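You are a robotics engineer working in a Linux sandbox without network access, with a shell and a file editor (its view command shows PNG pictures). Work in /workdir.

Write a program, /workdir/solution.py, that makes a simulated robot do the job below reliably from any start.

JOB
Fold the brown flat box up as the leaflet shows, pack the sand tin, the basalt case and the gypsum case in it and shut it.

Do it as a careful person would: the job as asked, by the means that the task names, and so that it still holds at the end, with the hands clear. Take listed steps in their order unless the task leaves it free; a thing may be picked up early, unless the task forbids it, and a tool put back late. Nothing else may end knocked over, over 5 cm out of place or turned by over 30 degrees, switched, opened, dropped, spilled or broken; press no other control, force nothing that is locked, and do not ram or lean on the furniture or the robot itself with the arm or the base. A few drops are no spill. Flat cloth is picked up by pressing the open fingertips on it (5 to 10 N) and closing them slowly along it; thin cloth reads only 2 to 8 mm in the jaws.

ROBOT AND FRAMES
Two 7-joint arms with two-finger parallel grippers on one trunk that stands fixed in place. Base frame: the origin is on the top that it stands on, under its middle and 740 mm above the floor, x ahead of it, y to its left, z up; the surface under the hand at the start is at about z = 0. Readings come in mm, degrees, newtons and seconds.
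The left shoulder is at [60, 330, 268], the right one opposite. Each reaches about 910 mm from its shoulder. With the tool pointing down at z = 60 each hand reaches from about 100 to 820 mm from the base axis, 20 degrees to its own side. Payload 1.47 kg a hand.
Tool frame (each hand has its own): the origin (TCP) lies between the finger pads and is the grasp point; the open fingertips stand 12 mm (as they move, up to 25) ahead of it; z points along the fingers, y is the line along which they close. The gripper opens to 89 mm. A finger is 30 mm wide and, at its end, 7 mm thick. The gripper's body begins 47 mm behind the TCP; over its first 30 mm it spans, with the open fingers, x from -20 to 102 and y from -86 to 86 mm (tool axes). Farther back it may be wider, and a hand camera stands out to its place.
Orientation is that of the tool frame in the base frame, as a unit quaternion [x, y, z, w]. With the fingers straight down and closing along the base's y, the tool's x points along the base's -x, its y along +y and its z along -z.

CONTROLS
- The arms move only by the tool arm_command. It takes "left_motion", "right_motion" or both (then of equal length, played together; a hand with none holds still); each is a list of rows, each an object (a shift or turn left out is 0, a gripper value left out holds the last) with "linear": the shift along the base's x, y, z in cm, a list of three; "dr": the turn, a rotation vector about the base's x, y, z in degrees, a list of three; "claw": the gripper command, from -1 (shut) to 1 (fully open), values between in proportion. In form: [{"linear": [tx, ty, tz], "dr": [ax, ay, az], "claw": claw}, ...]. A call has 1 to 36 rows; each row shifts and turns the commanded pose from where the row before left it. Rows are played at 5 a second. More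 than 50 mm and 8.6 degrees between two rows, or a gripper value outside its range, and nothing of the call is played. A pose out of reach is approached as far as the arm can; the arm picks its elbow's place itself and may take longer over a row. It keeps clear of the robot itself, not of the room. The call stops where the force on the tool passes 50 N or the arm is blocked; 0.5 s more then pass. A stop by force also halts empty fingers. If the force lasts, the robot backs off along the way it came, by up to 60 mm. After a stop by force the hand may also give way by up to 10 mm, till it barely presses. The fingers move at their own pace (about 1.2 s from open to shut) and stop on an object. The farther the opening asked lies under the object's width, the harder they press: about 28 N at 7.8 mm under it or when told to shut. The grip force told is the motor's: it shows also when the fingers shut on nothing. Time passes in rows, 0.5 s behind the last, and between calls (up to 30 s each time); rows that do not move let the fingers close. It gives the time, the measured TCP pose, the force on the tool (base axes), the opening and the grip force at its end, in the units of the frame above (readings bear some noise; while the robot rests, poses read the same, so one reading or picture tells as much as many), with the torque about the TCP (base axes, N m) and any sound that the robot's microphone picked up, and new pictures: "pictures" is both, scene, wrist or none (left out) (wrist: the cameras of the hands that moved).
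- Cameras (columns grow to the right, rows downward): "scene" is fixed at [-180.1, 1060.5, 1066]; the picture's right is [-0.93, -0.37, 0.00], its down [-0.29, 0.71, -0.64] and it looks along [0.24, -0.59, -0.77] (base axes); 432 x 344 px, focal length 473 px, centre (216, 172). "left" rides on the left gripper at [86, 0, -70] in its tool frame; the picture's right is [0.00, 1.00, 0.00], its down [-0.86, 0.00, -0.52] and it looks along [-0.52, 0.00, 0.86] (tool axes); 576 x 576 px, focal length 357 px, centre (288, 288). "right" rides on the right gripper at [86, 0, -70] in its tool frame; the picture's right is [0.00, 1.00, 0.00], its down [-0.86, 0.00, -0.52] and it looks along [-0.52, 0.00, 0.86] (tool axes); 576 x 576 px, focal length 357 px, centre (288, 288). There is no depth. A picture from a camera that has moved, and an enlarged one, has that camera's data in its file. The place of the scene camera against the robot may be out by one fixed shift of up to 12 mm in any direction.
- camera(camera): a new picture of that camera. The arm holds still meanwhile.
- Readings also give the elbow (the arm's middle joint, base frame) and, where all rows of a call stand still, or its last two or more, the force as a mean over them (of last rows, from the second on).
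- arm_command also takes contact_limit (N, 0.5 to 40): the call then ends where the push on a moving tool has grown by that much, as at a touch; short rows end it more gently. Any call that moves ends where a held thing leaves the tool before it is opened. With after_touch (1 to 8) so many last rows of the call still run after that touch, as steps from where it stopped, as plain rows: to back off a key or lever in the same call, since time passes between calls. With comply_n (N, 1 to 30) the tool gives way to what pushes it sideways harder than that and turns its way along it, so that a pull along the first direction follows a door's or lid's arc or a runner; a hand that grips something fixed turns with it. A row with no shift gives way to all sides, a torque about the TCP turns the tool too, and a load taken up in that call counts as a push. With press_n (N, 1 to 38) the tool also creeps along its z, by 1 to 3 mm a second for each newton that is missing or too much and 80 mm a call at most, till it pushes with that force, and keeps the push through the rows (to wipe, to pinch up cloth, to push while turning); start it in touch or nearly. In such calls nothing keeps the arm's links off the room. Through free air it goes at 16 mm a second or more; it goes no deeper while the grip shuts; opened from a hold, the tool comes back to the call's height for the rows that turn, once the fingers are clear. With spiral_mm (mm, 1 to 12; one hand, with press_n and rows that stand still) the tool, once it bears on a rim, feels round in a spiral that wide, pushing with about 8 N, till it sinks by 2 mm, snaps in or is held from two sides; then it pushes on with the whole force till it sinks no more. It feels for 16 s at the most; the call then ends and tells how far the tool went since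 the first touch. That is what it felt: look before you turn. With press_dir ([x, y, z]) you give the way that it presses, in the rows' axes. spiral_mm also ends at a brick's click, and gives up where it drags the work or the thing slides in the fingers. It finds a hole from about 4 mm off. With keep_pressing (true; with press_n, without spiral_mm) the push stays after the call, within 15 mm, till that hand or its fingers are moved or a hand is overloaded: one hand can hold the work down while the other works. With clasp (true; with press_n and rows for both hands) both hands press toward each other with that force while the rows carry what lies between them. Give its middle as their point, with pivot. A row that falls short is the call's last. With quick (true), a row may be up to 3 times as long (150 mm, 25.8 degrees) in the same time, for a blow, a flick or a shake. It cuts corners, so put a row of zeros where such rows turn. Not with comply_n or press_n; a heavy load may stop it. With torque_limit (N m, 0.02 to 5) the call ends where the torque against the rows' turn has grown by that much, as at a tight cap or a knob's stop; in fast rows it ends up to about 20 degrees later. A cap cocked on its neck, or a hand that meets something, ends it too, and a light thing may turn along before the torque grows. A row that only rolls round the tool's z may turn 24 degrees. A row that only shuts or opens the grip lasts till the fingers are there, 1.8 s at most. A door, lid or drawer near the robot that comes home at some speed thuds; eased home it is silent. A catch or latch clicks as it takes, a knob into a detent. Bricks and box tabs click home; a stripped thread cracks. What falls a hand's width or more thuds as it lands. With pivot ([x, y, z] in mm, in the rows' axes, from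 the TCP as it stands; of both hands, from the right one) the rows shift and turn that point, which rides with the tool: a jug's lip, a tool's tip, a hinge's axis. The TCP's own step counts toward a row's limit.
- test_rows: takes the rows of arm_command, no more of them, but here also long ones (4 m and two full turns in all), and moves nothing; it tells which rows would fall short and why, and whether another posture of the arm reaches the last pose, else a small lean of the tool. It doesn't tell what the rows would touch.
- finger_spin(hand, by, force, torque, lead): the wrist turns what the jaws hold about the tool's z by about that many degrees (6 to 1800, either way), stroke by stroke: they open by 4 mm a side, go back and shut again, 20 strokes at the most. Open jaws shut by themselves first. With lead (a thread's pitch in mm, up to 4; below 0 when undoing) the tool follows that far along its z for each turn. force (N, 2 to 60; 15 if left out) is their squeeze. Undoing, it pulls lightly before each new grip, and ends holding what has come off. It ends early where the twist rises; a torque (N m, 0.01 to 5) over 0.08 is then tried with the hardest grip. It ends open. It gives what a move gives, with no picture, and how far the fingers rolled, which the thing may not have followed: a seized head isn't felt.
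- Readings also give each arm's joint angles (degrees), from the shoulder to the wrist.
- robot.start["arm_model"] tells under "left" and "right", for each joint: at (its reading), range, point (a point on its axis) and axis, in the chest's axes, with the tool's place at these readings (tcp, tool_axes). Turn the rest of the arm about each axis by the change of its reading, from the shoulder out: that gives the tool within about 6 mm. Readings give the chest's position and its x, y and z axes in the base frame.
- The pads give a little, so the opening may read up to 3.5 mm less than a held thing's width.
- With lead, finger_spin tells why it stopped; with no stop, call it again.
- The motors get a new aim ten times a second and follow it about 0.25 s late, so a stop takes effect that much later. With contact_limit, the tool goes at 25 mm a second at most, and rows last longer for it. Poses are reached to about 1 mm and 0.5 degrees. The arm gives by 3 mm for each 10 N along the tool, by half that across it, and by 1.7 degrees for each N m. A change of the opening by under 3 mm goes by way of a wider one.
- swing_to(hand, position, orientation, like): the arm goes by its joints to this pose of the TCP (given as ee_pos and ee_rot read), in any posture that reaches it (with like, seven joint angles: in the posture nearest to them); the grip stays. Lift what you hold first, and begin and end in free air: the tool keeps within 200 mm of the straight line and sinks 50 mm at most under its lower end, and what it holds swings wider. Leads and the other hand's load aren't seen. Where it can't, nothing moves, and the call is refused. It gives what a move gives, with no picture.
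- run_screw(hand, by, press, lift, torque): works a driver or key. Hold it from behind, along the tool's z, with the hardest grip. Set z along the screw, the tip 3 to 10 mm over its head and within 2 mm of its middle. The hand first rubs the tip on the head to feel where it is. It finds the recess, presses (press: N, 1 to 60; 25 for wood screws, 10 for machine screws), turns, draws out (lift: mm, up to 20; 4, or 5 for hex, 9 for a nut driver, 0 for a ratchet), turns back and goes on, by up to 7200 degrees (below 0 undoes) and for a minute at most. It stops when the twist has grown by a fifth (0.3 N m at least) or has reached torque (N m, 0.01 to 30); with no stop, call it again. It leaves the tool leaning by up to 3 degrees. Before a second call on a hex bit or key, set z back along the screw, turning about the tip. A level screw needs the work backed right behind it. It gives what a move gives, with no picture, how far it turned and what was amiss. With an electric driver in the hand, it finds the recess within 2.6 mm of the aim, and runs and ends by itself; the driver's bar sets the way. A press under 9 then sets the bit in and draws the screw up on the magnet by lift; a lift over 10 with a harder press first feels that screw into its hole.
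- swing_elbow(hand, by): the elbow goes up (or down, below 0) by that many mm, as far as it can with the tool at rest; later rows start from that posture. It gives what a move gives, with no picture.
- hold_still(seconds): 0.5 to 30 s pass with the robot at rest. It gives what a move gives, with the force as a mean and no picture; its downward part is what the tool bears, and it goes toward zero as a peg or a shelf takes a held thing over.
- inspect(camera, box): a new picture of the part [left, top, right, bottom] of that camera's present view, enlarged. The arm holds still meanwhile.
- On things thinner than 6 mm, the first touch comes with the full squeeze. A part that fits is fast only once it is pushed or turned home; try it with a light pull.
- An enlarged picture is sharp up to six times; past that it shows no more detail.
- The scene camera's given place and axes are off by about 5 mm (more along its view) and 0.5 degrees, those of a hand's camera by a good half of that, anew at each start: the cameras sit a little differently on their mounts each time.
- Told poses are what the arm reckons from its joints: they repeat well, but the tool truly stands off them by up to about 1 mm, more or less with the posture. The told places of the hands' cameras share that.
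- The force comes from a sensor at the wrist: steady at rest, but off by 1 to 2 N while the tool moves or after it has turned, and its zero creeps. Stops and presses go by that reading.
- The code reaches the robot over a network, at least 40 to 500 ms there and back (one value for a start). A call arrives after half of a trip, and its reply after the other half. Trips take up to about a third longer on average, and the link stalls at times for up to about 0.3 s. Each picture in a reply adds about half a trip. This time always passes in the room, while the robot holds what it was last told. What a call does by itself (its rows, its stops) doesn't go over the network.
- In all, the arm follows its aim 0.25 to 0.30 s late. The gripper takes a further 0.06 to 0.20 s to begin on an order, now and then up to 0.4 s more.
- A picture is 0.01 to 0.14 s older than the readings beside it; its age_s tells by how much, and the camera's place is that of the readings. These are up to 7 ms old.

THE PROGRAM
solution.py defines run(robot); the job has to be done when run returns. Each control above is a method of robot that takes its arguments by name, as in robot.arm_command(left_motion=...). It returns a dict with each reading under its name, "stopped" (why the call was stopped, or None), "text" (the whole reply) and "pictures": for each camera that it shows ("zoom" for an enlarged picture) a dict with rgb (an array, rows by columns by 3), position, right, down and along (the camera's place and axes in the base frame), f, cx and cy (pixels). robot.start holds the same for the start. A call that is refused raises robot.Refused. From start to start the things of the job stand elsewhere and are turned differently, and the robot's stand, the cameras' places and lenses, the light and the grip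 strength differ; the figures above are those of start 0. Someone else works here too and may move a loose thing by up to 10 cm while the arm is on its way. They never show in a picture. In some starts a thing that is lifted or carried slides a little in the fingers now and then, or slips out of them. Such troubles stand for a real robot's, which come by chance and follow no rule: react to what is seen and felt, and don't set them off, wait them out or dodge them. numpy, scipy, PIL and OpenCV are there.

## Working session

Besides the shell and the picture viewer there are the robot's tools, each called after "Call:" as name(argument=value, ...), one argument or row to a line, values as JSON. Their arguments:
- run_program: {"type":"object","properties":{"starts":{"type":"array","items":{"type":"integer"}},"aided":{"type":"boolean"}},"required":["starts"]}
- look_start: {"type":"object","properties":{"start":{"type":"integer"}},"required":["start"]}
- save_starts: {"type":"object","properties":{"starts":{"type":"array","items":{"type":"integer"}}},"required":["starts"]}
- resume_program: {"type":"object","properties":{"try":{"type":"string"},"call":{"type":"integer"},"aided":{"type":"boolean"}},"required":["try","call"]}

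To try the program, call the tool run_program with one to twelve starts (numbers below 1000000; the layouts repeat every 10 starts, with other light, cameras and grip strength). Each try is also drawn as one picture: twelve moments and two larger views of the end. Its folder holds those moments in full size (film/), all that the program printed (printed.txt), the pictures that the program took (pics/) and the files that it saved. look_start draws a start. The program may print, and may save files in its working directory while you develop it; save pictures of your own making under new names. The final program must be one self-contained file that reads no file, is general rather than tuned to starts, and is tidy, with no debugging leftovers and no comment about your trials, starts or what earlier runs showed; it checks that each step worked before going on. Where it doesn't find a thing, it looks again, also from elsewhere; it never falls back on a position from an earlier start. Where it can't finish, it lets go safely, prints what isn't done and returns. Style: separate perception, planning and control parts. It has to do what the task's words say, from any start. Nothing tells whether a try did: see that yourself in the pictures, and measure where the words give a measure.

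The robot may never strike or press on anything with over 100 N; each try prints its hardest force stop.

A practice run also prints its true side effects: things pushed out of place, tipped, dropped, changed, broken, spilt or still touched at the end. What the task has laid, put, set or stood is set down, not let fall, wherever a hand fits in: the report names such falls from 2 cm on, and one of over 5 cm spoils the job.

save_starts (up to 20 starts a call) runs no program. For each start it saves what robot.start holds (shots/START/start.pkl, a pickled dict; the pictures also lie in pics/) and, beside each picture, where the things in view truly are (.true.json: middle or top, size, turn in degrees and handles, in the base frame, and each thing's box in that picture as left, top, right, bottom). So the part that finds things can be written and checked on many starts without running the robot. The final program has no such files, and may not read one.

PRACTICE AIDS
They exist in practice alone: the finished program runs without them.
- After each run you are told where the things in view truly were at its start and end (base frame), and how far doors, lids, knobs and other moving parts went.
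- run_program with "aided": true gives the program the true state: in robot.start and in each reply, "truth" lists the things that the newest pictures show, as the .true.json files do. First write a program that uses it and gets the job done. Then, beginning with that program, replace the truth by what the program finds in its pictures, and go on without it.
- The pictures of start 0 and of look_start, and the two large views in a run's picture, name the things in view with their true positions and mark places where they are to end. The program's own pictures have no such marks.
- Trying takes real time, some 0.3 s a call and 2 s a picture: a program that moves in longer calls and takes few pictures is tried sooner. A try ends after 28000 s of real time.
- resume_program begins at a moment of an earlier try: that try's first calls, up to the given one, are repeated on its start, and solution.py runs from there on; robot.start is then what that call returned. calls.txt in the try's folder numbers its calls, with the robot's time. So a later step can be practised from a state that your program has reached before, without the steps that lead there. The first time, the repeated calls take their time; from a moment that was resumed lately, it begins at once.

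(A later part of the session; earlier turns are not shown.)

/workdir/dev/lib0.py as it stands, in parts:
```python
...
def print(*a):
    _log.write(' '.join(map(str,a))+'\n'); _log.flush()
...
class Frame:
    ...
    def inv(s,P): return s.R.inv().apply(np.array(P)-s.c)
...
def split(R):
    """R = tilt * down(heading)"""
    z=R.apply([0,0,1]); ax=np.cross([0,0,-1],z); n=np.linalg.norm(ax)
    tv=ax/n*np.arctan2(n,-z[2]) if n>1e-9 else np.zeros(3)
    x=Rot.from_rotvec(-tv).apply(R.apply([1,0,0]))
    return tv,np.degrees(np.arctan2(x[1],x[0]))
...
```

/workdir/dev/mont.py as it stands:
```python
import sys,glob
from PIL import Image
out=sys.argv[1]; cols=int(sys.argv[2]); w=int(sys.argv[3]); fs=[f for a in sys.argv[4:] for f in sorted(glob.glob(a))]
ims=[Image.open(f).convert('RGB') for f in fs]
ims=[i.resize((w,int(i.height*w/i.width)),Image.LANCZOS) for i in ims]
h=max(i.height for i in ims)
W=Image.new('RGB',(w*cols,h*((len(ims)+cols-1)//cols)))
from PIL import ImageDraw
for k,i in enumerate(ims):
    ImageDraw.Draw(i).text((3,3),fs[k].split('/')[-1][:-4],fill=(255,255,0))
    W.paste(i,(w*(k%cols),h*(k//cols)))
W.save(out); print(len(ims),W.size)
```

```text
truly, at the start (base frame, mm): brown flat box middle [171.0, -103.0, 2.0], turned 170.0 degrees; sand tin middle [74.0, 223.0, 10.0], turned 18.0 degrees; brown flat box inside top [171.0, -105.0, 3.0], turned 170.0 degrees; basalt case middle [176.0, 193.0, 10.0], turned -54.0 degrees; gypsum case middle [189.0, 303.0, 10.0], turned -170.0 degrees; box leaflet middle [476.0, -150.0, 133.0], turned -89.0 degrees; brown flat box left front ear middle [306.0, -3.0, 2.0], turned to -0.0 degrees (shut 90.0, open 0.0); brown flat box left side middle [285.0, -124.0, 2.0], turned to 0.0 degrees (shut 90.0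, open 0.0); brown flat box inner wall middle [202.0, 69.0, 2.0], turned to 0.0 degrees (shut 90.0, open 0.0); brown flat box wall top middle [197.0, 43.0, 2.0], turned to -0.0 degrees (shut 90.0, open 0.0); brown flat box front wall middle [192.0, 16.0, 2.0], turned to -0.0 degrees (shut 90.0, open 0.0); brown flat box left back ear middle [263.0, -242.0, 2.0], turned to 0.0 degrees (shut 90.0, open 0.0)
truly, at the end (base frame, mm): brown flat box middle [171.0, -103.0, 2.0], turned 170.0 degrees; sand tin middle [74.0, 223.0, 10.0], turned 18.0 degrees; brown flat box inside top [171.0, -105.0, 3.0], turned 170.0 degrees; basalt case middle [176.0, 193.0, 10.0], turned -54.0 degrees; gypsum case middle [189.0, 303.0, 10.0], turned -170.0 degrees; brown flat box inner wall middle [202.0, 69.0, 2.0], turned to 0.0 degrees (shut 90.0, open 0.0); brown flat box wall top middle [197.0, 43.0, 2.0], turned to -0.0 degrees (shut 90.0, open 0.0); brown flat box front wall middle [192.0, 16.0, 2.0], turned to -0.0 degrees (shut 90.0, open 0.0); brown flat box right front ear middle [79.0, 38.0, 2.0], turned to -0.0 degrees (shut 90.0, open 0.0); box leaflet middle [476.0, -150.0, 133.0], turned -89.0 degrees; brown flat box left back ear middle [263.0, -242.0, 2.0], turned to 0.0 degrees (shut 90.0, open 0.0); brown flat box left lid wing middle [232.0, -358.0, 2.0], turned to 0.0 degrees (shut 90.0, open 0.0); brown flat box left front ear middle [306.0, -3.0, 2.0], turned to -0.0 degrees (shut 90.0, open 0.0); brown flat box back wall middle [149.0, -222.0, 2.0], turned to -0.0 degrees (shut 90.0, open 0.0); brown flat box lid middle [129.0, -336.0, 2.0], turned to 0.0 degrees (shut 90.0, open 0.0); brown flat box right side middle [57.0, -83.0, 2.0], turned to 0.0 degrees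 (shut 90.0, open 0.0)
truly, parts that move: brown flat box left front ear turns from 90 (shut) to 0 (open) degrees: -0 at the start, -0 to -0 on the way, -0 at the end; brown flat box left side turns from 90 (shut) to 0 (open) degrees: 0 at the start, 0 to 0 on the way, 0 at the end; brown flat box inner wall turns from 90 (shut) to 0 (open) degrees: 0 at the start, 0 to 0 on the way, 0 at the end; brown flat box wall top turns from 90 (shut) to 0 (open) degrees: -0 at the start, -0 to -0 on the way, -0 at the end; brown flat box front wall turns from 90 (shut) to 0 (open) degrees: -0 at the start, -0 to -0 on the way, -0 at the end; brown flat box left back ear turns from 90 (shut) to 0 (open) degrees: 0 at the start, 0 to 0 on the way, 0 at the end; brown flat box back wall turns from 90 (shut) to 0 (open) degrees: -0 at the start, -0 to -0 on the way, -0 at the end; brown flat box left lid wing turns from 90 (shut) to 0 (open) degrees: 0 at the start, 0 to 0 on the way, 0 at the end

start 11: the program ran to its end; ended at 527 s after 260 calls; force stops 5, the hardest at 59 N; side effects: none; picture: runs/050_start11/film.png
truly, at the start (base frame, mm): brown flat box middle [97.0, 167.0, 2.0], turned 4.0 degrees; sand tin middle [22.0, -116.0, 10.0], turned -17.0 degrees; brown flat box inside top [97.0, 169.0, 3.0], turned 4.0 degrees; basalt case middle [232.0, -152.0, 10.0], turned 60.0 degrees; gypsum case middle [121.0, -150.0, 10.0], turned 87.0 degrees; brown flat box right side middle [213.0, 176.0, 2.0], turned to 0.0 degrees (shut 90.0, open 0.0); brown flat box right back ear middle [204.0, 295.0, 2.0], turned to 0.0 degrees (shut 90.0, open 0.0); brown flat box right front ear middle [221.0, 53.0, 2.0], turned to -0.0 degrees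 (shut 90.0, open 0.0); brown flat box right lid wing middle [185.0, 414.0, 2.0], turned to 0.0 degrees (shut 90.0, open 0.0); brown flat box back wall middle [88.0, 288.0, 2.0], turned to -0.0 degrees (shut 90.0, open 0.0); brown flat box front wall middle [106.0, 47.0, 2.0], turned to -0.0 degrees (shut 90.0, open 0.0); brown flat box inner wall middle [110.0, -7.0, 2.0], turned to 0.0 degrees (shut 90.0, open 0.0); brown flat box wall top middle [108.0, 19.0, 2.0], turned to -0.0 degrees (shut 90.0, open 0.0)
truly, at the end (base frame, mm): brown flat box middle [97.0, 167.0, 2.0], turned 4.0 degrees; sand tin middle [22.0, -116.0, 10.0], turned -17.0 degrees; brown flat box inside top [97.0, 169.0, 3.0], turned 4.0 degrees; basalt case middle [232.0, -152.0, 10.0], turned 60.0 degrees; gypsum case middle [121.0, -150.0, 10.0], turned 87.0 degrees; brown flat box right front ear middle [221.0, 53.0, 2.0], turned to -0.0 degrees (shut 90.0, open 0.0); brown flat box right side middle [213.0, 176.0, 2.0], turned to 0.0 degrees (shut 90.0, open 0.0); brown flat box inner wall middle [110.0, -7.0, 2.0], turned to 0.0 degrees (shut 90.0, open 0.0); brown flat box wall top middle [108.0, 19.0, 2.0], turned to -0.0 degrees (shut 90.0, open 0.0); brown flat box front wall middle [106.0, 47.0, 2.0], turned to -0.0 degrees (shut 90.0, open 0.0); brown flat box right back ear middle [204.0, 295.0, 2.0], turned to 0.0 degrees (shut 90.0, open 0.0); brown flat box left front ear middle [-9.0, 37.0, 2.0], turned to -0.0 degrees (shut 90.0, open 0.0); brown flat box back wall middle [88.0, 288.0, 2.0], turned to -0.0 degrees (shut 90.0, open 0.0); brown flat box left side middle [-18.0, 159.0, 2.0], turned to 0.0 degrees (shut 90.0, open 0.0); brown flat box right lid wing middle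 [185.0, 414.0, 2.0], turned to 0.0 degrees (shut 90.0, open 0.0); brown flat box left back ear middle [-27.0, 279.0, 2.0], turned to 0.0 degrees (shut 90.0, open 0.0)
truly, parts that move: brown flat box right side turns from 90 (shut) to 0 (open) degrees: 0 at the start, 0 to 0 on the way, 0 at the end; brown flat box right back ear turns from 90 (shut) to 0 (open) degrees: 0 at the start, 0 to 0 on the way, 0 at the end; brown flat box right front ear turns from 90 (shut) to 0 (open) degrees: -0 at the start, -0 to -0 on the way, -0 at the end; brown flat box right lid wing turns from 90 (shut) to 0 (open) degrees: 0 at the start, 0 to 0 on the way, 0 at the end; brown flat box back wall turns from 90 (shut) to 0 (open) degrees: -0 at the start, -0 to -0 on the way, -0 at the end; brown flat box front wall turns from 90 (shut) to 0 (open) degrees: -0 at the start, -0 to -0 on the way, -0 at the end; brown flat box inner wall turns from 90 (shut) to 0 (open) degrees: 0 at the start, 0 to 0 on the way, 0 at the end; brown flat box wall top turns from 90 (shut) to 0 (open) degrees: -0 at the start, -0 to -0 on the way, -0 at the end

start 13: the program crashed; ended at 183 s after 109 calls; force stops 11, the hardest at 67 N; side effects: none; picture: runs/050_start13/film.png
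truly, at the start (base frame, mm): brown flat box middle [132.0, 162.0, 2.0], turned 1.0 degrees; sand tin middle [191.0, -114.0, 10.0], turned -119.0 degrees; brown flat box inside top [132.0, 164.0, 3.0], turned 1.0 degrees; basalt case middle [180.0, -216.0, 10.0], turned -114.0 degrees; gypsum case middle [45.0, -111.0, 10.0], turned -90.0 degrees; brown flat box right side middle [248.0, 164.0, 2.0], turned to 0.0 degrees (shut 90.0, open 0.0); brown flat box right front ear middle [249.0, 41.0, 2.0], turned to -0.0 degrees (shut 90.0, open 0.0); brown flat box right back ear middle [246.0, 284.0, 2.0], turned to 0.0 degrees (shut 90.0, open 0.0); brown flat box inner wall middle [134.0, -13.0, 2.0], turned to 0.0 degrees (shut 90.0, open 0.0); brown flat box wall top middle [134.0, 14.0, 2.0], turned to -0.0 degrees (shut 90.0, open 0.0); brown flat box front wall middle [133.0, 42.0, 2.0], turned to -0.0 degrees (shut 90.0, open 0.0); brown flat box back wall middle [130.0, 283.0, 2.0], turned to -0.0 degrees (shut 90.0, open 0.0); brown flat box right lid wing middle [235.0, 403.0, 2.0], turned to 0.0 degrees (shut 90.0, open 0.0)
truly, at the end (base frame, mm): brown flat box middle [132.0, 162.0, 2.0], turned 1.0 degrees; sand tin middle [191.0, -114.0, 10.0], turned -119.0 degrees; brown flat box inside top [132.0, 164.0, 3.0], turned 1.0 degrees; basalt case middle [180.0, -216.0, 10.0], turned -114.0 degrees; gypsum case middle [45.0, -111.0, 10.0], turned -90.0 degrees; brown flat box right front ear middle [249.0, 41.0, 2.0], turned to -0.0 degrees (shut 90.0, open 0.0); brown flat box right side middle [248.0, 164.0, 2.0], turned to 0.0 degrees (shut 90.0, open 0.0); brown flat box front wall middle [133.0, 42.0, 2.0], turned to -0.0 degrees (shut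 90.0, open 0.0); brown flat box wall top middle [134.0, 14.0, 2.0], turned to -0.0 degrees (shut 90.0, open 0.0); brown flat box inner wall middle [134.0, -13.0, 2.0], turned to 0.0 degrees (shut 90.0, open 0.0); brown flat box right back ear middle [246.0, 284.0, 2.0], turned to 0.0 degrees (shut 90.0, open 0.0); brown flat box left front ear middle [18.0, 39.0, 2.0], turned to -0.0 degrees (shut 90.0, open 0.0); brown flat box back wall middle [130.0, 283.0, 2.0], turned to -0.0 degrees (shut 90.0, open 0.0); brown flat box left side middle [16.0, 161.0, 2.0], turned to 0.0 degrees (shut 90.0, open 0.0); brown flat box left back ear middle [15.0, 281.0, 2.0], turned to 0.0 degrees (shut 90.0, open 0.0); brown flat box right lid wing middle [235.0, 403.0, 2.0], turned to 0.0 degrees (shut 90.0, open 0.0)
truly, parts that move: brown flat box right side turns from 90 (shut) to 0 (open) degrees: 0 at the start, 0 to 0 on the way, 0 at the end; brown flat box right front ear turns from 90 (shut) to 0 (open) degrees: -0 at the start, -0 to -0 on the way, -0 at the end; brown flat box right back ear turns from 90 (shut) to 0 (open) degrees: 0 at the start, 0 to 0 on the way, 0 at the end; brown flat box inner wall turns from 90 (shut) to 0 (open) degrees: 0 at the start, 0 to 0 on the way, 0 at the end; brown flat box wall top turns from 90 (shut) to 0 (open) degrees: -0 at the start, -0 to -0 on the way, -0 at the end; brown flat box front wall turns from 90 (shut) to 0 (open) degrees: -0 at the start, -0 to -0 on the way, -0 at the end; brown flat box back wall turns from 90 (shut) to 0 (open) degrees: -0 at the start, -0 to -0 on the way, -0 at the end; brown flat box right lid wing turns from 90 (shut) to 0 (open) degrees: 0 at the start, 0 to 0 on the way, 0 at the end
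Traceback (most recent call last):
  File "solution.py", line 277, in run
    if abs(g.last[h+'_joint angles'][2])>15: swing(g,h,(330,s*260,250),down(0))
                                             ~~~~~^^^^^^^^^^^^^^^^^^^^^^^^^^^^^
  File "solution.py", line 232, in swing
    g.last=g.robot.swing_to(hand=h,position=list(map(float,p)),orientation=R.as_quat().tolist(),like=list(map(float,nominal(h,p,R)))); g.sync(h); print('swing',g.last['t'],np.round(g.last[h+'_joint angles']),notes(g.last))
           ~~~~~~~~~~~~~~~~^^^^^^^^^^^^^^^^^^^^^^^^^^^^^^^^^^^^^^^^^^^^^^^^^^^^^^^^^^^^^^^^^^^^^^^^^^^^^^^^^^^^^^^^^^^^^^^^^^^^^^^^^^
Refused: it found no way there; nothing moved
```

```bash
cd /workdir; ls runs | tail -12
```

```text
050_start0
050_start1
050_start11
050_start13
050_start2
050_start3
050_start4
050_start5
050_start6
050_start7
050_start8
050_start9
```

```bash
cd /workdir && cat > dev/cdata.py <<'E'
import json,glob,re,collections,numpy as np
from scipy.spatial.transform import Rotation as Rot
D=[]
for f in sorted(glob.glob('runs/050_*/data.json')):
    for d in json.load(open(f)):
        n=' '.join(d['notes']); m=re.findall(r'row \d+: ([^;]*);',n)
        d['why']='STOP' if d['stopped'] else (m[-1] if m and d['miss']>2 else 'free'); d['f']=f; D.append(d)
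if __name__=='__main__':
    print(collections.Counter(d['why'] for d in D))
    for d in D:
        if d['why']=='STOP':
            P={h:np.array(d['p'][h]) for h in d['p']}; R={h:Rot.from_quat(d['R'][h]) for h in P}
            out=[]
            for h,o in (('left','right'),('right','left')):
                c=P[h]+R[h].apply([94,0,-82]); out.append(np.round(R[o].inv().apply(c-P[o])).astype(int).tolist())
            print(out,np.round(R['left'].inv().apply(P['right']-P['left'])).astype(int).tolist(),d['stopped'][:40])
E
python3 dev/cdata.py; head -22 runs/050_start3/log.txt | cut -c1-200
```

```text
Counter({'the arm would meet the other arm': 343, "the arm would meet the robot's body": 175, 'free': 119, 'STOP': 42, 'joint 3, 7 at its end (1 is at the shoulder)': 1})
[[-73, 113, -68], [-82, 98, -98]] [12, 108, -17] stopped in row 4 (right hand): the force
[[97, 9, -137], [93, 29, -34]] [102, 150, -5] stopped in row 1 (right hand): the arm w
[[-70, -65, -102], [-27, -128, -63]] [58, -88, 20] stopped in row 5 (right hand): the force
[[43, 45, -82], [53, 53, -90]] [128, 36, 8] stopped in row 5 (left hand): the force 
[[41, 48, -78], [67, 65, -92]] [131, 27, 8] stopped in row 3 (right hand): the force
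[[32, 62, -137], [46, 78, -34]] [101, 33, 68] stopped in row 5 (right hand): the force
[[131, 74, -98], [39, 60, -64]] [69, 139, 29] stopped in row 5 (right hand): the force
[[55, 41, -124], [44, 30, -43]] [129, 47, 47] stopped in row 3 (right hand): the force
[[30, 66, -130], [19, 55, -37]] [106, 64, 52] stopped in row 5 (right hand): the force
[[34, 71, -130], [18, 57, -39]] [102, 69, 53] stopped in row 4 (right hand): the force
[[82, -6, -46], [92, -25, -111]] [117, 91, -72] stopped in row 1 (right hand): the arm w
[[92, 18, -48], [77, 4, -117]] [117, 93, -39] stopped in row 5 (right hand): the force
[[26, -60, -131], [20, -56, -38]] [99, -42, 58] stopped in row 2 (left hand): the force 
[[48, -33, -104], [55, -45, -66]] [126, -13, 32] stopped in row 4 (left hand): the force 
[[54, -33, -100], [74, -49, -69]] [119, 7, 33] stopped in row 5 (left hand): the force 
[[28, -58, -117], [110, -83, -39]] [115, 6, 49] stopped in row 3 (left hand): the force 
[[-104, 48, -84], [-40, 153, -79]] [36, 98, 3] stopped in row 3 (left hand): the force 
[[6, 169, -80], [1, -166, -81]] [-50, -87, 0] stopped in row 5 (right hand): the force
[[31, 169, -106], [-10, -148, -62]] [-64, -72, 21] stopped in row 4 (right hand): the force
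[[79, -45, -91], [51, -22, -83]] [96, -85, 14] stopped in row 3 (left hand): the force 
[[71, -68, -110], [40, -52, -61]] [102, -75, 45] stopped in row 4 (left hand): the force 
[[47, -98, -22], [129, 103, -142]] [36, 92, -60] stopped in row 5 (right hand): the force
[[91, -106, -81], [96, 106, -82]] [3, 104, 0] stopped in row 4 (right hand): the force
[[46, -121, -123], [98, 131, -43]] [9, 101, 39] stopped in row 3 (right hand): the force
[[230, 53, -66], [-46, -46, -79]] [-128, -41, 15] stopped in row 3 (right hand): the force
[[-60, -32, -81], [157, -143, -65]] [125, -47, 8] stopped in row 3 (right hand): the force
[[-1, -67, -51], [92, -114, -119]] [145, -44, -31] stopped in row 4 (left hand): the force 
[[-55, -34, -81], [195, -113, -64]] [138, -29, 8] stopped in row 5 (right hand): the force
[[171, 53, -48], [25, 69, -101]] [6, 142, -2] stopped in row 5 (left hand): the force 
[[30, 133, -42], [82, -145, -127]] [1, -101, -43] stopped in row 4 (left hand): the force 
[[-32, 33, -40], [210, 59, -124]] [140, -3, -42] stopped in row 4 (right hand): the force
[[-20, 56, -40], [221, -23, -117]] [126, -48, -40] stopped in row 5 (right hand): the force
[[-38, 26, -49], [225, 39, -107]] [137, -7, -31] stopped in row 3 (left hand): the force 
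[[168, -72, -50], [9, -66, -92]] [-11, -123, 17] stopped in row 3 (left hand): the force 
[[212, 38, -90], [-4, 73, -60]] [-56, 136, 34] stopped in row 5 (right hand): the force
[[169, 115, -86], [-25, 66, -66]] [-28, 149, 27] stopped in row 5 (right hand): the force
[[230, 36, -93], [-41, 32, -58]] [-116, 76, 32] stopped in row 4 (left hand): the force 
[[191, 128, -57], [-66, 30, -82]] [-95, 108, 11] stopped in row 5 (right hand): the force
[[90, -117, -79], [4, -75, -80]] [61, -133, 15] stopped in row 5 (right hand): the force
[[230, 96, -53], [-75, 14, -77]] [-130, 66, 21] stopped in row 4 (left hand): the force 
[[213, 68, -39], [-42, 47, -84]] [-83, 98, 22] stopped in row 5 (left hand): the force 
[[102, -38, -78], [127, 20, -80]] [85, 103, 2] stopped in row 4 (right hand): the force
   NOTE ['left hand out of reach, approached as far as the arm can: row 7 (row 7: joint 7 at its end (1 is at the shoulder); short by 7.0 mm and 6.0 degrees)']
   NOTE ['left hand out of reach, approached as far as the arm can: row 1 (row 1: joint 7 at its end (1 is at the shoulder); short by 7.0 mm and 8.0 degrees)']
4.9 [[149, -79, -30, 78, -90, 150, -175], [85, -21, -44, 99, -14, 96, -139]]
   NOTE ['left hand out of reach, approached as far as the arm can: row 1 (row 1: joint 7 at its end (1 is at the shoulder); short by 7.0 mm and 8.0 degrees)']
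   NOTE ['left hand out of reach, approached as far as the arm can: row 1 (row 1: joint 7 at its end (1 is at the shoulder); short by 6.0 mm and 8.0 degrees)']
8.2 [[149, -79, -30, 78, -90, 150, -175], [84, -23, -43, 101, -15, 96, -138]]
   NOTE ['left hand out of reach, approached as far as the arm can: row 1 (row 1: joint 7 at its end (1 is at the shoulder); short by 9.0 mm and 8.0 degrees)']
10.4 [[149, -79, -30, 78, -90, 150, -175], [83, -25, -42, 102, -16, 96, -137]]
   NOTE ['left hand out of reach, approached as far as the arm can: row 1 (row 1: joint 7 at its end (1 is at the shoulder); short by 9.0 mm and 5.0 degrees)']
12.7 [[150, -80, -29, 78, -92, 152, -176], [81, -24, -41, 102, -16, 96, -130]]
   NOTE ['left hand out of reach, approached as far as the arm can: row 1 (row 1: joint 7 at its end (1 is at the shoulder); short by 13.0 mm and 8.0 degrees)']
14.9 [[150, -80, -29, 78, -92, 152, -176], [78, -25, -40, 103, -16, 96, -124]]
   NOTE ['left hand out of reach, approached as far as the arm can: row 1 (row 1: joint 7 at its end (1 is at the shoulder); short by 10.0 mm and 5.0 degrees)']
swing 22.4 [ 14. -40.   0. 148.   0.  72.  14.] []
swing 25.9 [ 14. -40.   0. 148.   0.  72.  14.] []
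31.8 [[29, -40, 49, 172, 43, 45, 130], [67, -31, -16, 162, -10, 49, -120]]
   NOTE ['left hand out of reach, approached as far as the arm can: row 4 (row 4: the arm would meet the other arm; short by 12.0 mm and 0.0 degrees)']
   NOTE ['left hand out of reach, approached as far as the arm can: row 3 (row 3: the arm would meet the other arm; short by 9.0 mm and 0.0 degrees)']
   NOTE ['right hand out of reach, approached as far as the arm can: row 2 (row 2: the arm would meet the other arm; short by 19.0 mm and 0.0 degrees)']
   NOTE ['left hand out of reach, approached as far as the arm can: row 3 (row 3: the arm would meet the other arm; short by 22.0 mm and 0.0 degrees)']
   NOTE ['right hand out of reach, approached as far as the arm can: row 3 (row 3: the arm would meet the other arm; short by 17.0 mm and 0.0 degrees)']
57.9 [[35, -30, -20, 169, -16, 41, -96], [65, -4, 8, 139, 0, 45, -121]]
```

```bash
cd /workdir && ls runs/050_start2/pics/*.png; python3 dev/mont.py pics/m.png 5 380 "runs/050_start2/pics/0*[1-9]_left.png" "runs/050_start2/pics/0*[1-9]_right.png"
```

```text
runs/050_start2/pics/000_left.png
runs/050_start2/pics/000_right.png
runs/050_start2/pics/000_scene.png
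runs/050_start2/pics/003_left.png
runs/050_start2/pics/003_right.png
runs/050_start2/pics/006_left.png
runs/050_start2/pics/006_right.png
runs/050_start2/pics/008_left.png
runs/050_start2/pics/008_right.png
runs/050_start2/pics/011_left.png
runs/050_start2/pics/011_right.png
runs/050_start2/pics/013_left.png
runs/050_start2/pics/013_right.png
10 (1900, 760)
```

View /workdir/pics/m.png

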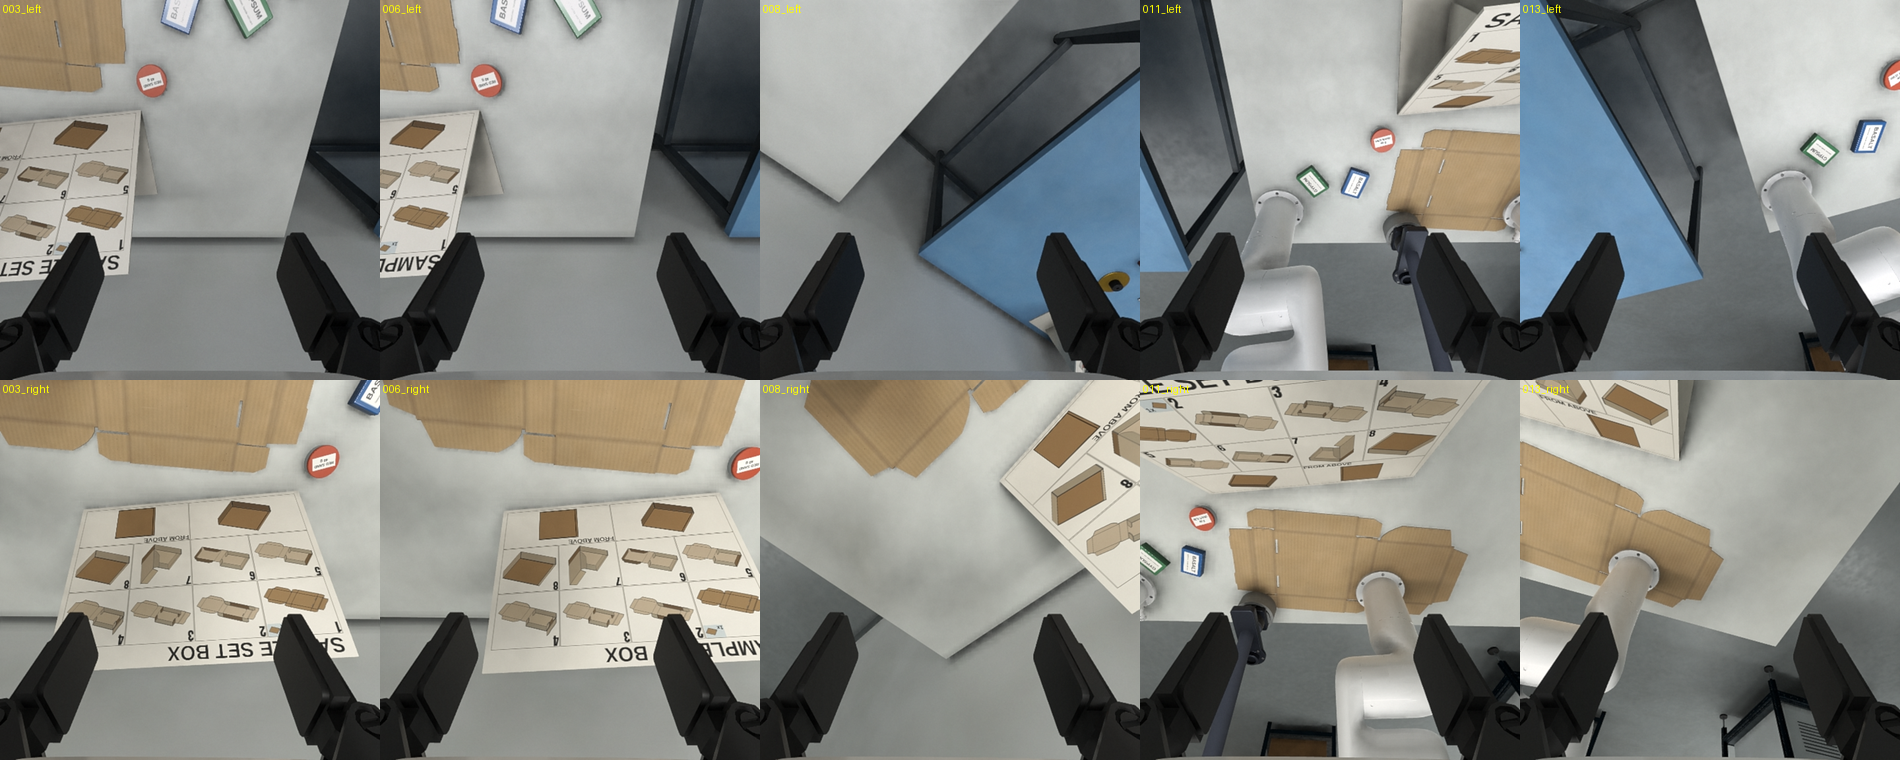

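```bash
cd /workdir && cat > dev/fits.py <<'E'
import sys; sys.path.insert(0,'dev')
from cdata import *
from scipy.optimize import least_squares
PT=np.array([[0,0,0],[0,0,0],[0,0,293],[52.5,0,293],[130,0,-49.5],[130,0,-49.5],[206,0,-146.5]])
AX=np.array([[0,0,1],[0,1,0],[0,0,1],[0,1,0],[0,0,-1],[0,1,0],[0,0,-1.]])
def frames(h,q):
    q=np.array(q,float).copy(); q[3]-=180
    if h=='left': q[[0,2,4,6]]*=-1
    R=np.eye(3); t=np.array([60,330 if h=='left' else -330,268.]); out=[]
    for qi,p,a in zip(q,PT,AX):
        r=Rot.from_rotvec(a*np.radians(qi)).as_matrix(); t=t+R@(p-r@p); R=R@r; out.append(np.c_[R,t])
    return np.array(out)
F={h:np.array([frames(h,d['q'][h]) for d in D]) for h in ('left','right')}
for h in F: print('fk err',np.abs(F[h][:,6]@[206,0,-296.5,1]-np.array([d['p'][h] for d in D])).max())
why=np.array([d['why'] for d in D]); mv=np.array([d['h'] for d in D])
# chain capsules: link, a, b
CH=[(2,(0,0,0),(0,0,293)),(2,(0,0,293),(52.5,0,293)),(3,(52.5,0,293),(130,0,-49.5)),(3,(130,0,200),(130,0,-49.5)),(5,(130,0,-49.5),(206,0,-49.5)),(5,(130,0,-49.5),(206,0,-146.5)),(5,(206,0,-49.5),(206,0,-146.5)),(6,(206,0,-146.5),(206,0,-240))]
def pts(h,c,n=12):
    P=np.c_[np.linspace(c[1],c[2],n),np.ones(n)]; return np.einsum('nij,kj->nki',F[h][:,c[0]],P)
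if __name__=='__main__':
    m=why=='the arm would meet the other arm'
    S0=np.array([[2,52.5,0,293,55],[2,0,0,190,50],[3,75,0,260,55],[3,130,0,170,48],[4,130,0,115,48],[4,130,0,60,48],[4,130,0,5,48],[4,130,25,-49.5,48],[5,130,-25,-49.5,48],[5,170,0,-49.5,48],[5,206,0,-40,48],[5,206,0,-90,48],[5,206,0,-135,48],[6,206,0,-170,50],[6,206,0,-205,50]],float)
    L=S0[:,0].astype(int)
    def C(h,x,i): return np.einsum('nkij,kj->nki',F[h][i][:,L],np.c_[x[:,:3],np.ones(len(x))])
    def dist(x,i):
        a,b=C('left',x,i),C('right',x,i)
        return np.linalg.norm(a[:,:,None]-b[:,None],axis=-1)-x[:,3][:,None]-x[:,3]
    def res(x):
        x=x.reshape(-1,4); d=dist(x,slice(None)).min((1,2))
        return np.r_[d[m],np.minimum(d[~m],0),(x-S0[:,1:]).ravel()*.12]
    print('init',np.percentile(dist(S0[:,1:],m).min((1,2)),[1,5,25,50,75,95,99]).round(1))
    r=least_squares(res,S0[:,1:].ravel(),loss='soft_l1',f_scale=4,max_nfev=60); x=r.x.reshape(-1,4)
    d=dist(x,m); print('fit',np.percentile(d.min((1,2)),[1,5,25,50,75,95,99]).round(1))
    k=d.reshape(len(d),-1).argmin(1); cnt=np.bincount(np.r_[k//len(x),k%len(x)],minlength=len(x))
    print(np.c_[L,x.round(),cnt].astype(int))
E
python3 dev/fits.py
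```

```text
fk err 1.0532892911291043
fk err 0.9789133671874879
init [-2.480e+01 -2.200e+01 -8.900e+00  1.000e-01  6.300e+00  1.193e+02
  1.676e+02]
fit [-18.3 -11.5  -3.6   0.2   3.5  21.9  36.5]
[[   2   52    0  293   55    0]
 [   2   35    1  113  161   30]
 [   3   75    0  260   55    0]
 [   3  130    0  170   48    0]
 [   4  129   -5  105   57    1]
 [   4  126   10   65   40    0]
 [   4  133   19  -24   50   14]
 [   4  188   -6 -104   30   26]
 [   5  131  -30  -46   36   27]
 [   5  157    1  -48   60   30]
 [   5  192    2  -26   41   32]
 [   5  170    0  -84   48    5]
 [   5  218   -3 -140   42   71]
 [   6  203    0 -232   49  116]
 [   6  206    0 -274   51  334]]
```

```bash
cd /workdir && cat > dev/fits2.py <<'E'
import sys; sys.path.insert(0,'dev')
from fits import *
np.set_printoptions(suppress=True,linewidth=200)
famB=np.array([d['f'].split('/')[1][-1] in '13' for d in D])
m=(why=='the arm would meet the other arm')&famB
CH=[(3,(52.5,0,293),(130,0,-49.5)),(5,(130,0,-49.5),(206,0,-146.5)),(6,(206,0,-146.5),(206,0,-280))]
def pts(h,c,n=25):
    P=np.c_[np.linspace(c[1],c[2],n),np.ones(n)]; return np.einsum('nij,kj->nki',F[h][:,c[0]],P)
for CH in ([(3,(52.5,0,293),(130,0,-49.5)),(5,(130,0,-49.5),(206,0,-146.5)),(6,(206,0,-146.5),(206,0,-280))],
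           [(3,(130,0,200),(130,0,-49.5)),(5,(130,0,-49.5),(206,0,-49.5)),(5,(206,0,-49.5),(206,0,-146.5)),(6,(206,0,-146.5),(206,0,-280))]):
    dd=np.array([[np.linalg.norm(pts('left',a)[:,:,None]-pts('right',b)[:,None],axis=-1).min((1,2)) for b in CH] for a in CH]).transpose(2,0,1)
    f=lambda r:(dd-r[:,None]-r).min((1,2))
    r=least_squares(lambda r:f(r)[m],np.full(len(CH),48.),loss='soft_l1',f_scale=2).x
    print(r.round(1),np.percentile(f(r)[m],[1,5,25,50,75,95,99]).round(1), 'free',np.percentile(f(r)[famB&(why=='free')],[1,5,25]).round(1))
    k=(dd-r[:,None]-r)[m].reshape(m.sum(),-1).argmin(1)
    for j in np.unique(k): print('  ',divmod(j,len(CH)),(k==j).sum(),np.percentile(f(r)[m][k==j],[5,50,95]).round(1))
for name,mm in (('col',(why=='the arm would meet the other arm')&~famB),('body',why=="the arm would meet the robot's body")):
    print(name)
    rows=[]
    for i in np.where(mm)[0]:
        d=D[i]; h=d['h']; p=np.array(d['p'][h]); c=np.array([60,-330 if h=='left' else 330,0]) if name=='col' else np.zeros(3)
        x=Rot.from_quat(d['R'][h]).apply([1,0,0]); a=np.degrees(np.arctan2((p-c)[1],(p-c)[0]))
        w=F[h][i,5]@[130,0,-49.5,1]
        rows.append([p[2],a,np.linalg.norm((p-c)[:2]),(np.degrees(np.arctan2(x[1],x[0]))-a+180)%360-180,np.linalg.norm((w-c)[:2])])
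    rows=np.array(rows).round().astype(int)
    for z in (55,75,110,160,220):
        r=rows[abs(rows[:,0]-z)<9]; print(z,' '.join(f'{a}:{b}({c})' for _,a,b,c,w in r[np.argsort(r[:,1])]))
E
python3 dev/fits2.py
```

```text
fk err 1.0532892911291043
fk err 0.9789133671874879
[74.3 49.7 49.7] [-19.8 -12.2  -5.3   0.2   4.1  21.   30. ] free [-3.1 -1.9  4.1]
   (np.int64(0), np.int64(0)) 18 [-13.5   3.6  21.5]
   (np.int64(0), np.int64(1)) 22 [-20.2  -4.1  14. ]
   (np.int64(1), np.int64(0)) 10 [-10.9   2.1  17.9]
   (np.int64(1), np.int64(1)) 27 [-11.5   2.   14. ]
   (np.int64(1), np.int64(2)) 30 [-14.   -1.9   9.2]
   (np.int64(2), np.int64(1)) 35 [-8.5  0.5 12.6]
   (np.int64(2), np.int64(2)) 173 [-11.    0.   17.3]
[70.8 27.3 25.7 49.6] [-17.7 -11.9  -4.4   0.    3.6  14.2  30.3] free [-2.8 -1.6  4.4]
   (np.int64(0), np.int64(0)) 6 [-15.2   2.8   9.9]
   (np.int64(0), np.int64(1)) 19 [-18.3  -0.3   4.1]
   (np.int64(0), np.int64(2)) 1 [-1. -1. -1.]
   (np.int64(0), np.int64(3)) 12 [-11.5  -4.1  20.3]
   (np.int64(1), np.int64(0)) 19 [-2.6  0.2  9.9]
   (np.int64(2), np.int64(0)) 2 [-0.8  3.3  7.4]
   (np.int64(3), np.int64(0)) 5 [-7.4 -2.3 21.3]
   (np.int64(3), np.int64(3)) 251 [-11.3   0.   15.2]
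col
55 -81:172(179) -71:123(131) -68:178(-176) -68:133(-66) -47:119(121) 68:116(56) 85:189(-88)
75 -90:152(-64) 51:119(-127) 71:167(-10)
110 -74:177(55) -63:175(-95) -61:123(-79) 70:131(108) 71:158(157) 75:157(-150) 88:166(162)
160 -98:136(-102) -63:184(69) -60:183(51) 53:173(145) 58:225(-166) 92:166(-165)
220 -68:186(-106) -68:247(171) -66:220(163) 72:123(-46)
body
55 -71:81(-72) -69:76(114) -67:237(78) -61:210(-76) -61:75(124) -60:280(-115) -58:123(-169) -57:81(72) -57:71(27) -54:68(-48) -53:237(-88) -52:73(129) -52:78(117) -50:77(-131) -48:274(-89) -47:77(-64) -41:78(115) -38:72(-59) -37:79(-123) -36:83(-96) -32:72(17) -31:119(-173) -29:82(105) -29:116(170) -24:72(-52) -21:70(0) -16:84(-79) -16:119(-170) -15:73(-155) -14:117(178) -13:118(178) -13:84(79) -13:79(71) -13:73(126) -10:79(160) -9:70(18) -8:118(-174) -6:84(89) -6:70(-4) -4:73(119) -1:78(-65) 0:85(93) 1:71(-133) 3:71(-25) 5:83(-82) 7:118(-180) 8:78(113) 9:107(164) 10:75(-62) 12:105(163) 13:74(-141) 13:73(-141) 13:85(84) 15:73(-125) 15:84(-83) 17:81(72) 17:79(-69) 18:77(-65) 19:85(-28) 21:71(22) 23:108(163) 23:79(-61) 28:70(146) 28:75(62) 30:105(161) 32:70(-9) 34:70(-13) 37:69(1) 40:116(165) 42:76(152) 43:80(109) 45:69(7) 47:82(5) 50:79(-122) 52:68(-45) 52:87(-94) 52:121(174) 52:120(-174) 52:81(81) 54:71(24) 54:79(68) 54:70(-6) 54:71(30) 54:71(-31) 55:82(109) 55:83(98) 58:69(51) 60:98(156) 61:71(19) 61:83(-91) 62:250(139) 63:83(-104) 63:71(15) 64:73(9) 65:71(-29) 69:73(-28) 69:82(-108) 72:72(144)
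75 -81:77(67) -79:71(88) -70:69(-114) -63:66(-14) -63:68(-12) -59:70(-77) -57:119(177) -56:66(-65) -55:67(117) -52:68(109) -52:68(-107) -44:69(-90) -36:67(-119) -26:67(106) -24:65(126) -24:105(-163) -24:66(109) -24:68(80) -22:63(-13) -22:62(135) -21:61(8) -18:61(29) -14:61(2) -11:63(109) -8:60(-22) -1:64(-117) 1:73(158) 6:60(24) 9:112(-172) 13:94(-164) 22:65(-78) 25:114(173) 27:67(91) 33:114(-175) 34:115(-174) 36:113(180) 41:60(-35) 49:65(-15) 52:66(-32) 55:69(-91) 63:160(-82) 63:70(4) 65:68(71) 72:71(-89) 97:74(-101)
110 -80:87(-143) -75:66(87) -71:64(-98) -60:61(7) -40:59(-108) -3:60(85) 9:59(-92) 11:60(-99) 20:105(172) 29:106(180) 38:59(-81) 43:59(103) 45:60(-84) 53:106(158) 54:60(-132) 55:113(166) 55:61(140) 56:63(-91) 56:63(-85) 69:63(-139)
160 -12:90(-175) 34:83(153) 40:97(159) 42:87(-177) 48:100(159) 59:91(148)
220 -65:68(-133) -27:70(177) 17:75(172) 28:78(163) 38:82(171) 40:78(177)
```

```bash
cd /workdir && cat > dev/fits3.py <<'E'
import sys; sys.path.insert(0,'dev')
from fits import *
np.set_printoptions(suppress=True,linewidth=200)
famB=np.array([d['f'].split('/')[1][-1] in '13' for d in D])
m=(why=='the arm would meet the other arm')&famB
S0=np.array([[3,130,0,170,48],[4,130,0,105,48],[4,130,30,45,45],[4,130,45,0,40],[4,130,45,-49.5,42],[5,130,-25,-49.5,45],[5,206,0,-30,42],[5,206,0,-85,42],[5,206,0,-135,45],
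 [6,206,22,-180,35],[6,206,-22,-180,35],[6,206,22,-225,35],[6,206,-22,-225,35],[6,206,0,-270,45],[6,168,0,-205,24],[6,244,0,-205,24],[6,300,0,-214,15]],float)
L=S0[:,0].astype(int)
def C(h,x,i): return np.einsum('nkij,kj->nki',F[h][i][:,L],np.c_[x[:,:3],np.ones(len(x))])
def dist(x,i):
    a,b=C('left',x,i),C('right',x,i)
    return np.linalg.norm(a[:,:,None]-b[:,None],axis=-1)-x[:,3][:,None]-x[:,3]
def res(x):
    x=x.reshape(-1,4); d=dist(x,famB).min((1,2))
    return np.r_[d[m[famB]],np.minimum(d[(why=='free')[famB]],0),(x-S0[:,1:]).ravel()*.15]
r=least_squares(res,S0[:,1:].ravel(),loss='soft_l1',f_scale=4,max_nfev=80); x=r.x.reshape(-1,4)
d=dist(x,m); print('fit',np.percentile(d.min((1,2)),[1,5,25,50,75,95,99]).round(1))
k=d.reshape(len(d),-1).argmin(1); cnt=np.bincount(np.r_[k//len(x),k%len(x)],minlength=len(x))
print(np.c_[L,x.round(),cnt].astype(int))
print(F['left'][0,6][:,:3].round(2),Rot.from_quat(D[0]['R']['left']).as_matrix().round(2))
import cv2
im=np.full((600,600,3),255,np.uint8)
for i in np.where(famB)[0]:
    d=D[i]
    for h,o in (('left','right'),('right','left')):
        v=Rot.from_quat(d['R'][h]).inv().apply(np.array(d['p'][o])-d['p'][h])
        if abs(v[2])<25: cv2.circle(im,(int(300+v[0]*1.5),int(300+v[1]*1.5)),3,{'STOP':(0,0,255),'free':(0,200,0)}.get(d['why'],(255,0,0)),-1)
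for r in (100,150): cv2.circle(im,(300,300),int(r*1.5),(0,0,0),1)
cv2.imwrite('pics/m.png',im)
E
python3 dev/fits3.py
```

```text
fk err 1.0532892911291043
fk err 0.9789133671874879
fit [-10.6  -6.6  -2.    0.    1.9   6.2  13.5]
[[   3  130    0  170   48    0]
 [   4  130    0  105   48    0]
 [   4  130   30   45   45    0]
 [   4  133 -115   38 -135    0]
 [   4  350 -319 -469  -86    0]
 [   5  138    1   50   71   26]
 [   5  129    0 -132   54   37]
 [   5  174  -77  -75  -20    5]
 [   5  205   -1 -133   46   61]
 [   6  206  -15 -192   35   31]
 [   6  216    5 -189   35   13]
 [   6  210   23 -223   31  100]
 [   6  210  -24 -236   30   93]
 [   6  207    0 -267   46   98]
 [   6  170   -1 -217   23  121]
 [   6  259  -10 -199    2    9]
 [   6  315   10 -238    1   36]]
[[ 0.86  0.5   0.  ]
 [-0.5   0.86  0.01]
 [ 0.   -0.01  1.  ]] [[ 0.86 -0.5  -0.  ]
 [-0.5  -0.86 -0.01]
 [ 0.    0.01 -1.  ]]
```

View /workdir/pics/m.png

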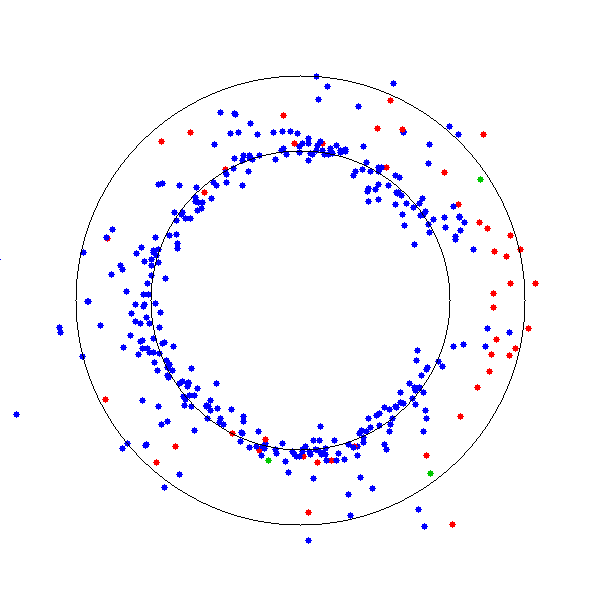

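```bash
cd /workdir && cat > dev/fits4.py <<'E'
import sys; sys.path.insert(0,'dev')
from fits import *
np.set_printoptions(suppress=True,linewidth=200)
famB=np.array([d['f'].split('/')[1][-1] in '13' for d in D])
m=(why=='the arm would meet the other arm')&famB
S0=np.array([[3,130,0,170,55],[4,130,0,100,60],[4,130,0,30,60],[4,130,0,-45,62],[5,140,0,-125,50],[5,206,0,-45,44],[5,206,0,-90,44],[5,206,0,-140,47],
 [6,206,0,-190,48],[6,206,23,-228,32],[6,206,-23,-228,32],[6,206,0,-266,46],[6,169,0,-216,24],[6,261,0,-195,24],[6,300,0,-214,27]],float)
L=S0[:,0].astype(int); x=S0[:,1:]
def C(h,x,i): return np.einsum('nkij,kj->nki',F[h][i][:,L],np.c_[x[:,:3],np.ones(len(x))])
def dist(x,i):
    a,b=C('left',x,i),C('right',x,i)
    return np.linalg.norm(a[:,:,None]-b[:,None],axis=-1)-x[:,3][:,None]-x[:,3]
for mm in (m,why=='STOP'):
    d=dist(x,mm); print('fit',np.percentile(d.min((1,2)),[1,5,25,50,75,90,95,99,100]).round(1))
dev=[]
for h in F:
    S=np.array([60,330 if h=='left' else -330]); p=np.array([d['p'][h] for d in D]); e=p[:,:2]-S; r=np.linalg.norm(e,axis=1); e/=r[:,None]
    w=F[h][:,5]@[130,0,-49.5,1]; el=F[h][:,2]@[52.5,0,293,1]
    print(h,np.percentile(np.linalg.norm(w[:,:2]-(p[:,:2]-76*e),axis=1)[famB],[25,50,75,90,99]).round(),np.percentile(abs(e[:,0]*(el[:,1]-S[1])-e[:,1]*(el[:,0]-S[0]))[famB],[25,50,75,90,99]).round())
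d=dist(x,slice(None)).min((1,2))
for i in np.where(m&(d>8))[0]: print(d[i].round(),np.round(D[i]['p']['left']),np.round(D[i]['p']['right']),np.round(D[i]['q']['left']),np.round(D[i]['q']['right']),np.unravel_index(dist(x,[i]).argmin(),(15,15)))
print('col')
for i in np.where((why=='the arm would meet the other arm')&~famB|(why=="the arm would meet the robot's body"))[0]:
    h=D[i]['h']; c=C(h,x,[i])[0]; S=np.array([60,-330 if h=='left' else 330])
    if why[i].endswith('body'):
        if np.hypot(*D[i]['p'][h][:2])>140: print('body',h,np.round(D[i]['p'][h]),np.round(D[i]['q'][h]))
        continue
    dd=np.sqrt(((c[:,:2]-S)**2).sum(1)+np.maximum(c[:,2]-268,0)**2)-x[:,3]; print((int(dd.min()),int(dd.argmin()),int(c[dd.argmin(),2])),end=' ')
E
python3 dev/fits4.py | sed 's/np.int64//g'
```

```text
fk err 1.0532892911291043
fk err 0.9789133671874879
fit [-36.6 -29.1 -13.2  -6.9  -2.2   0.2   1.9   7.6  26. ]
fit [-24.5 -22.9 -14.1  -9.7  -5.4  -1.2  -0.2   3.6   4.6]
left [ 5. 11. 21. 34. 62.] [  6.  25.  55. 107. 210.]
right [ 5. 10. 18. 31. 61.] [  6.  19.  51. 102. 235.]
15.0 [278.  56.  70.] [161. 149.  70.] [133. -40. -85. 148. -55.  52.  13.] [ 71.  17.   7. 123.  -4.  40. -46.] ((3), (5))
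26.0 [272.  32.  90.] [161. 149.  70.] [146. -89. -78. 142. -80.  97.  54.] [ 71.  17.   7. 123.  -4.  40. -46.] ((5), (3))
22.0 [260. -29.  69.] [161. 149.  70.] [159. -89. -83. 133. -84.  95.  30.] [ 71.  17.   7. 123.  -4.  40. -46.] ((3), (3))
col
(127, 9, 178) (119, 10, 177) body right [ 74. 142.  74.] [-28. -33. 113. 125.  42.  49.  78.]
(132, 10, 287) (51, 14, 241) (69, 10, 143) (106, 12, 155) (51, 14, 138) (108, 14, 243) (80, 10, 122) (68, 9, 124) (55, 14, 192) (82, 14, 242) (78, 9, 177) (81, 10, 227) body right [117. 221.  54.] [ 28.  61.  72. 103. -64.  68. -79.]
body left [ 143. -189.   55.] [ 39.  34.  45. 114. -33.  46. -38.]
body left [  94. -218.   56.] [ 55.  33.  35. 108. -26.  46. 115.]
(110, 14, 301) (134, 9, 227) (131, 9, 227) (65, 9, 123) (77, 11, 250) (61, 14, 192) body left [ 142. -242.   55.] [ -68.  -38.  145.  101.   28.   50. -110.]
(53, 14, 191) body left [ 184. -203.   54.] [ 59.  29.  19. 110. -14.  43. -50.]
(133, 10, 123) (68, 10, 177) (99, 10, 142) body left [ 102. -183.   54.] [ 68.  24.  18. 118. -11.  40. -44.]
(65, 14, 137) (129, 14, 301) (58, 14, 137) (110, 14, 220) 
```

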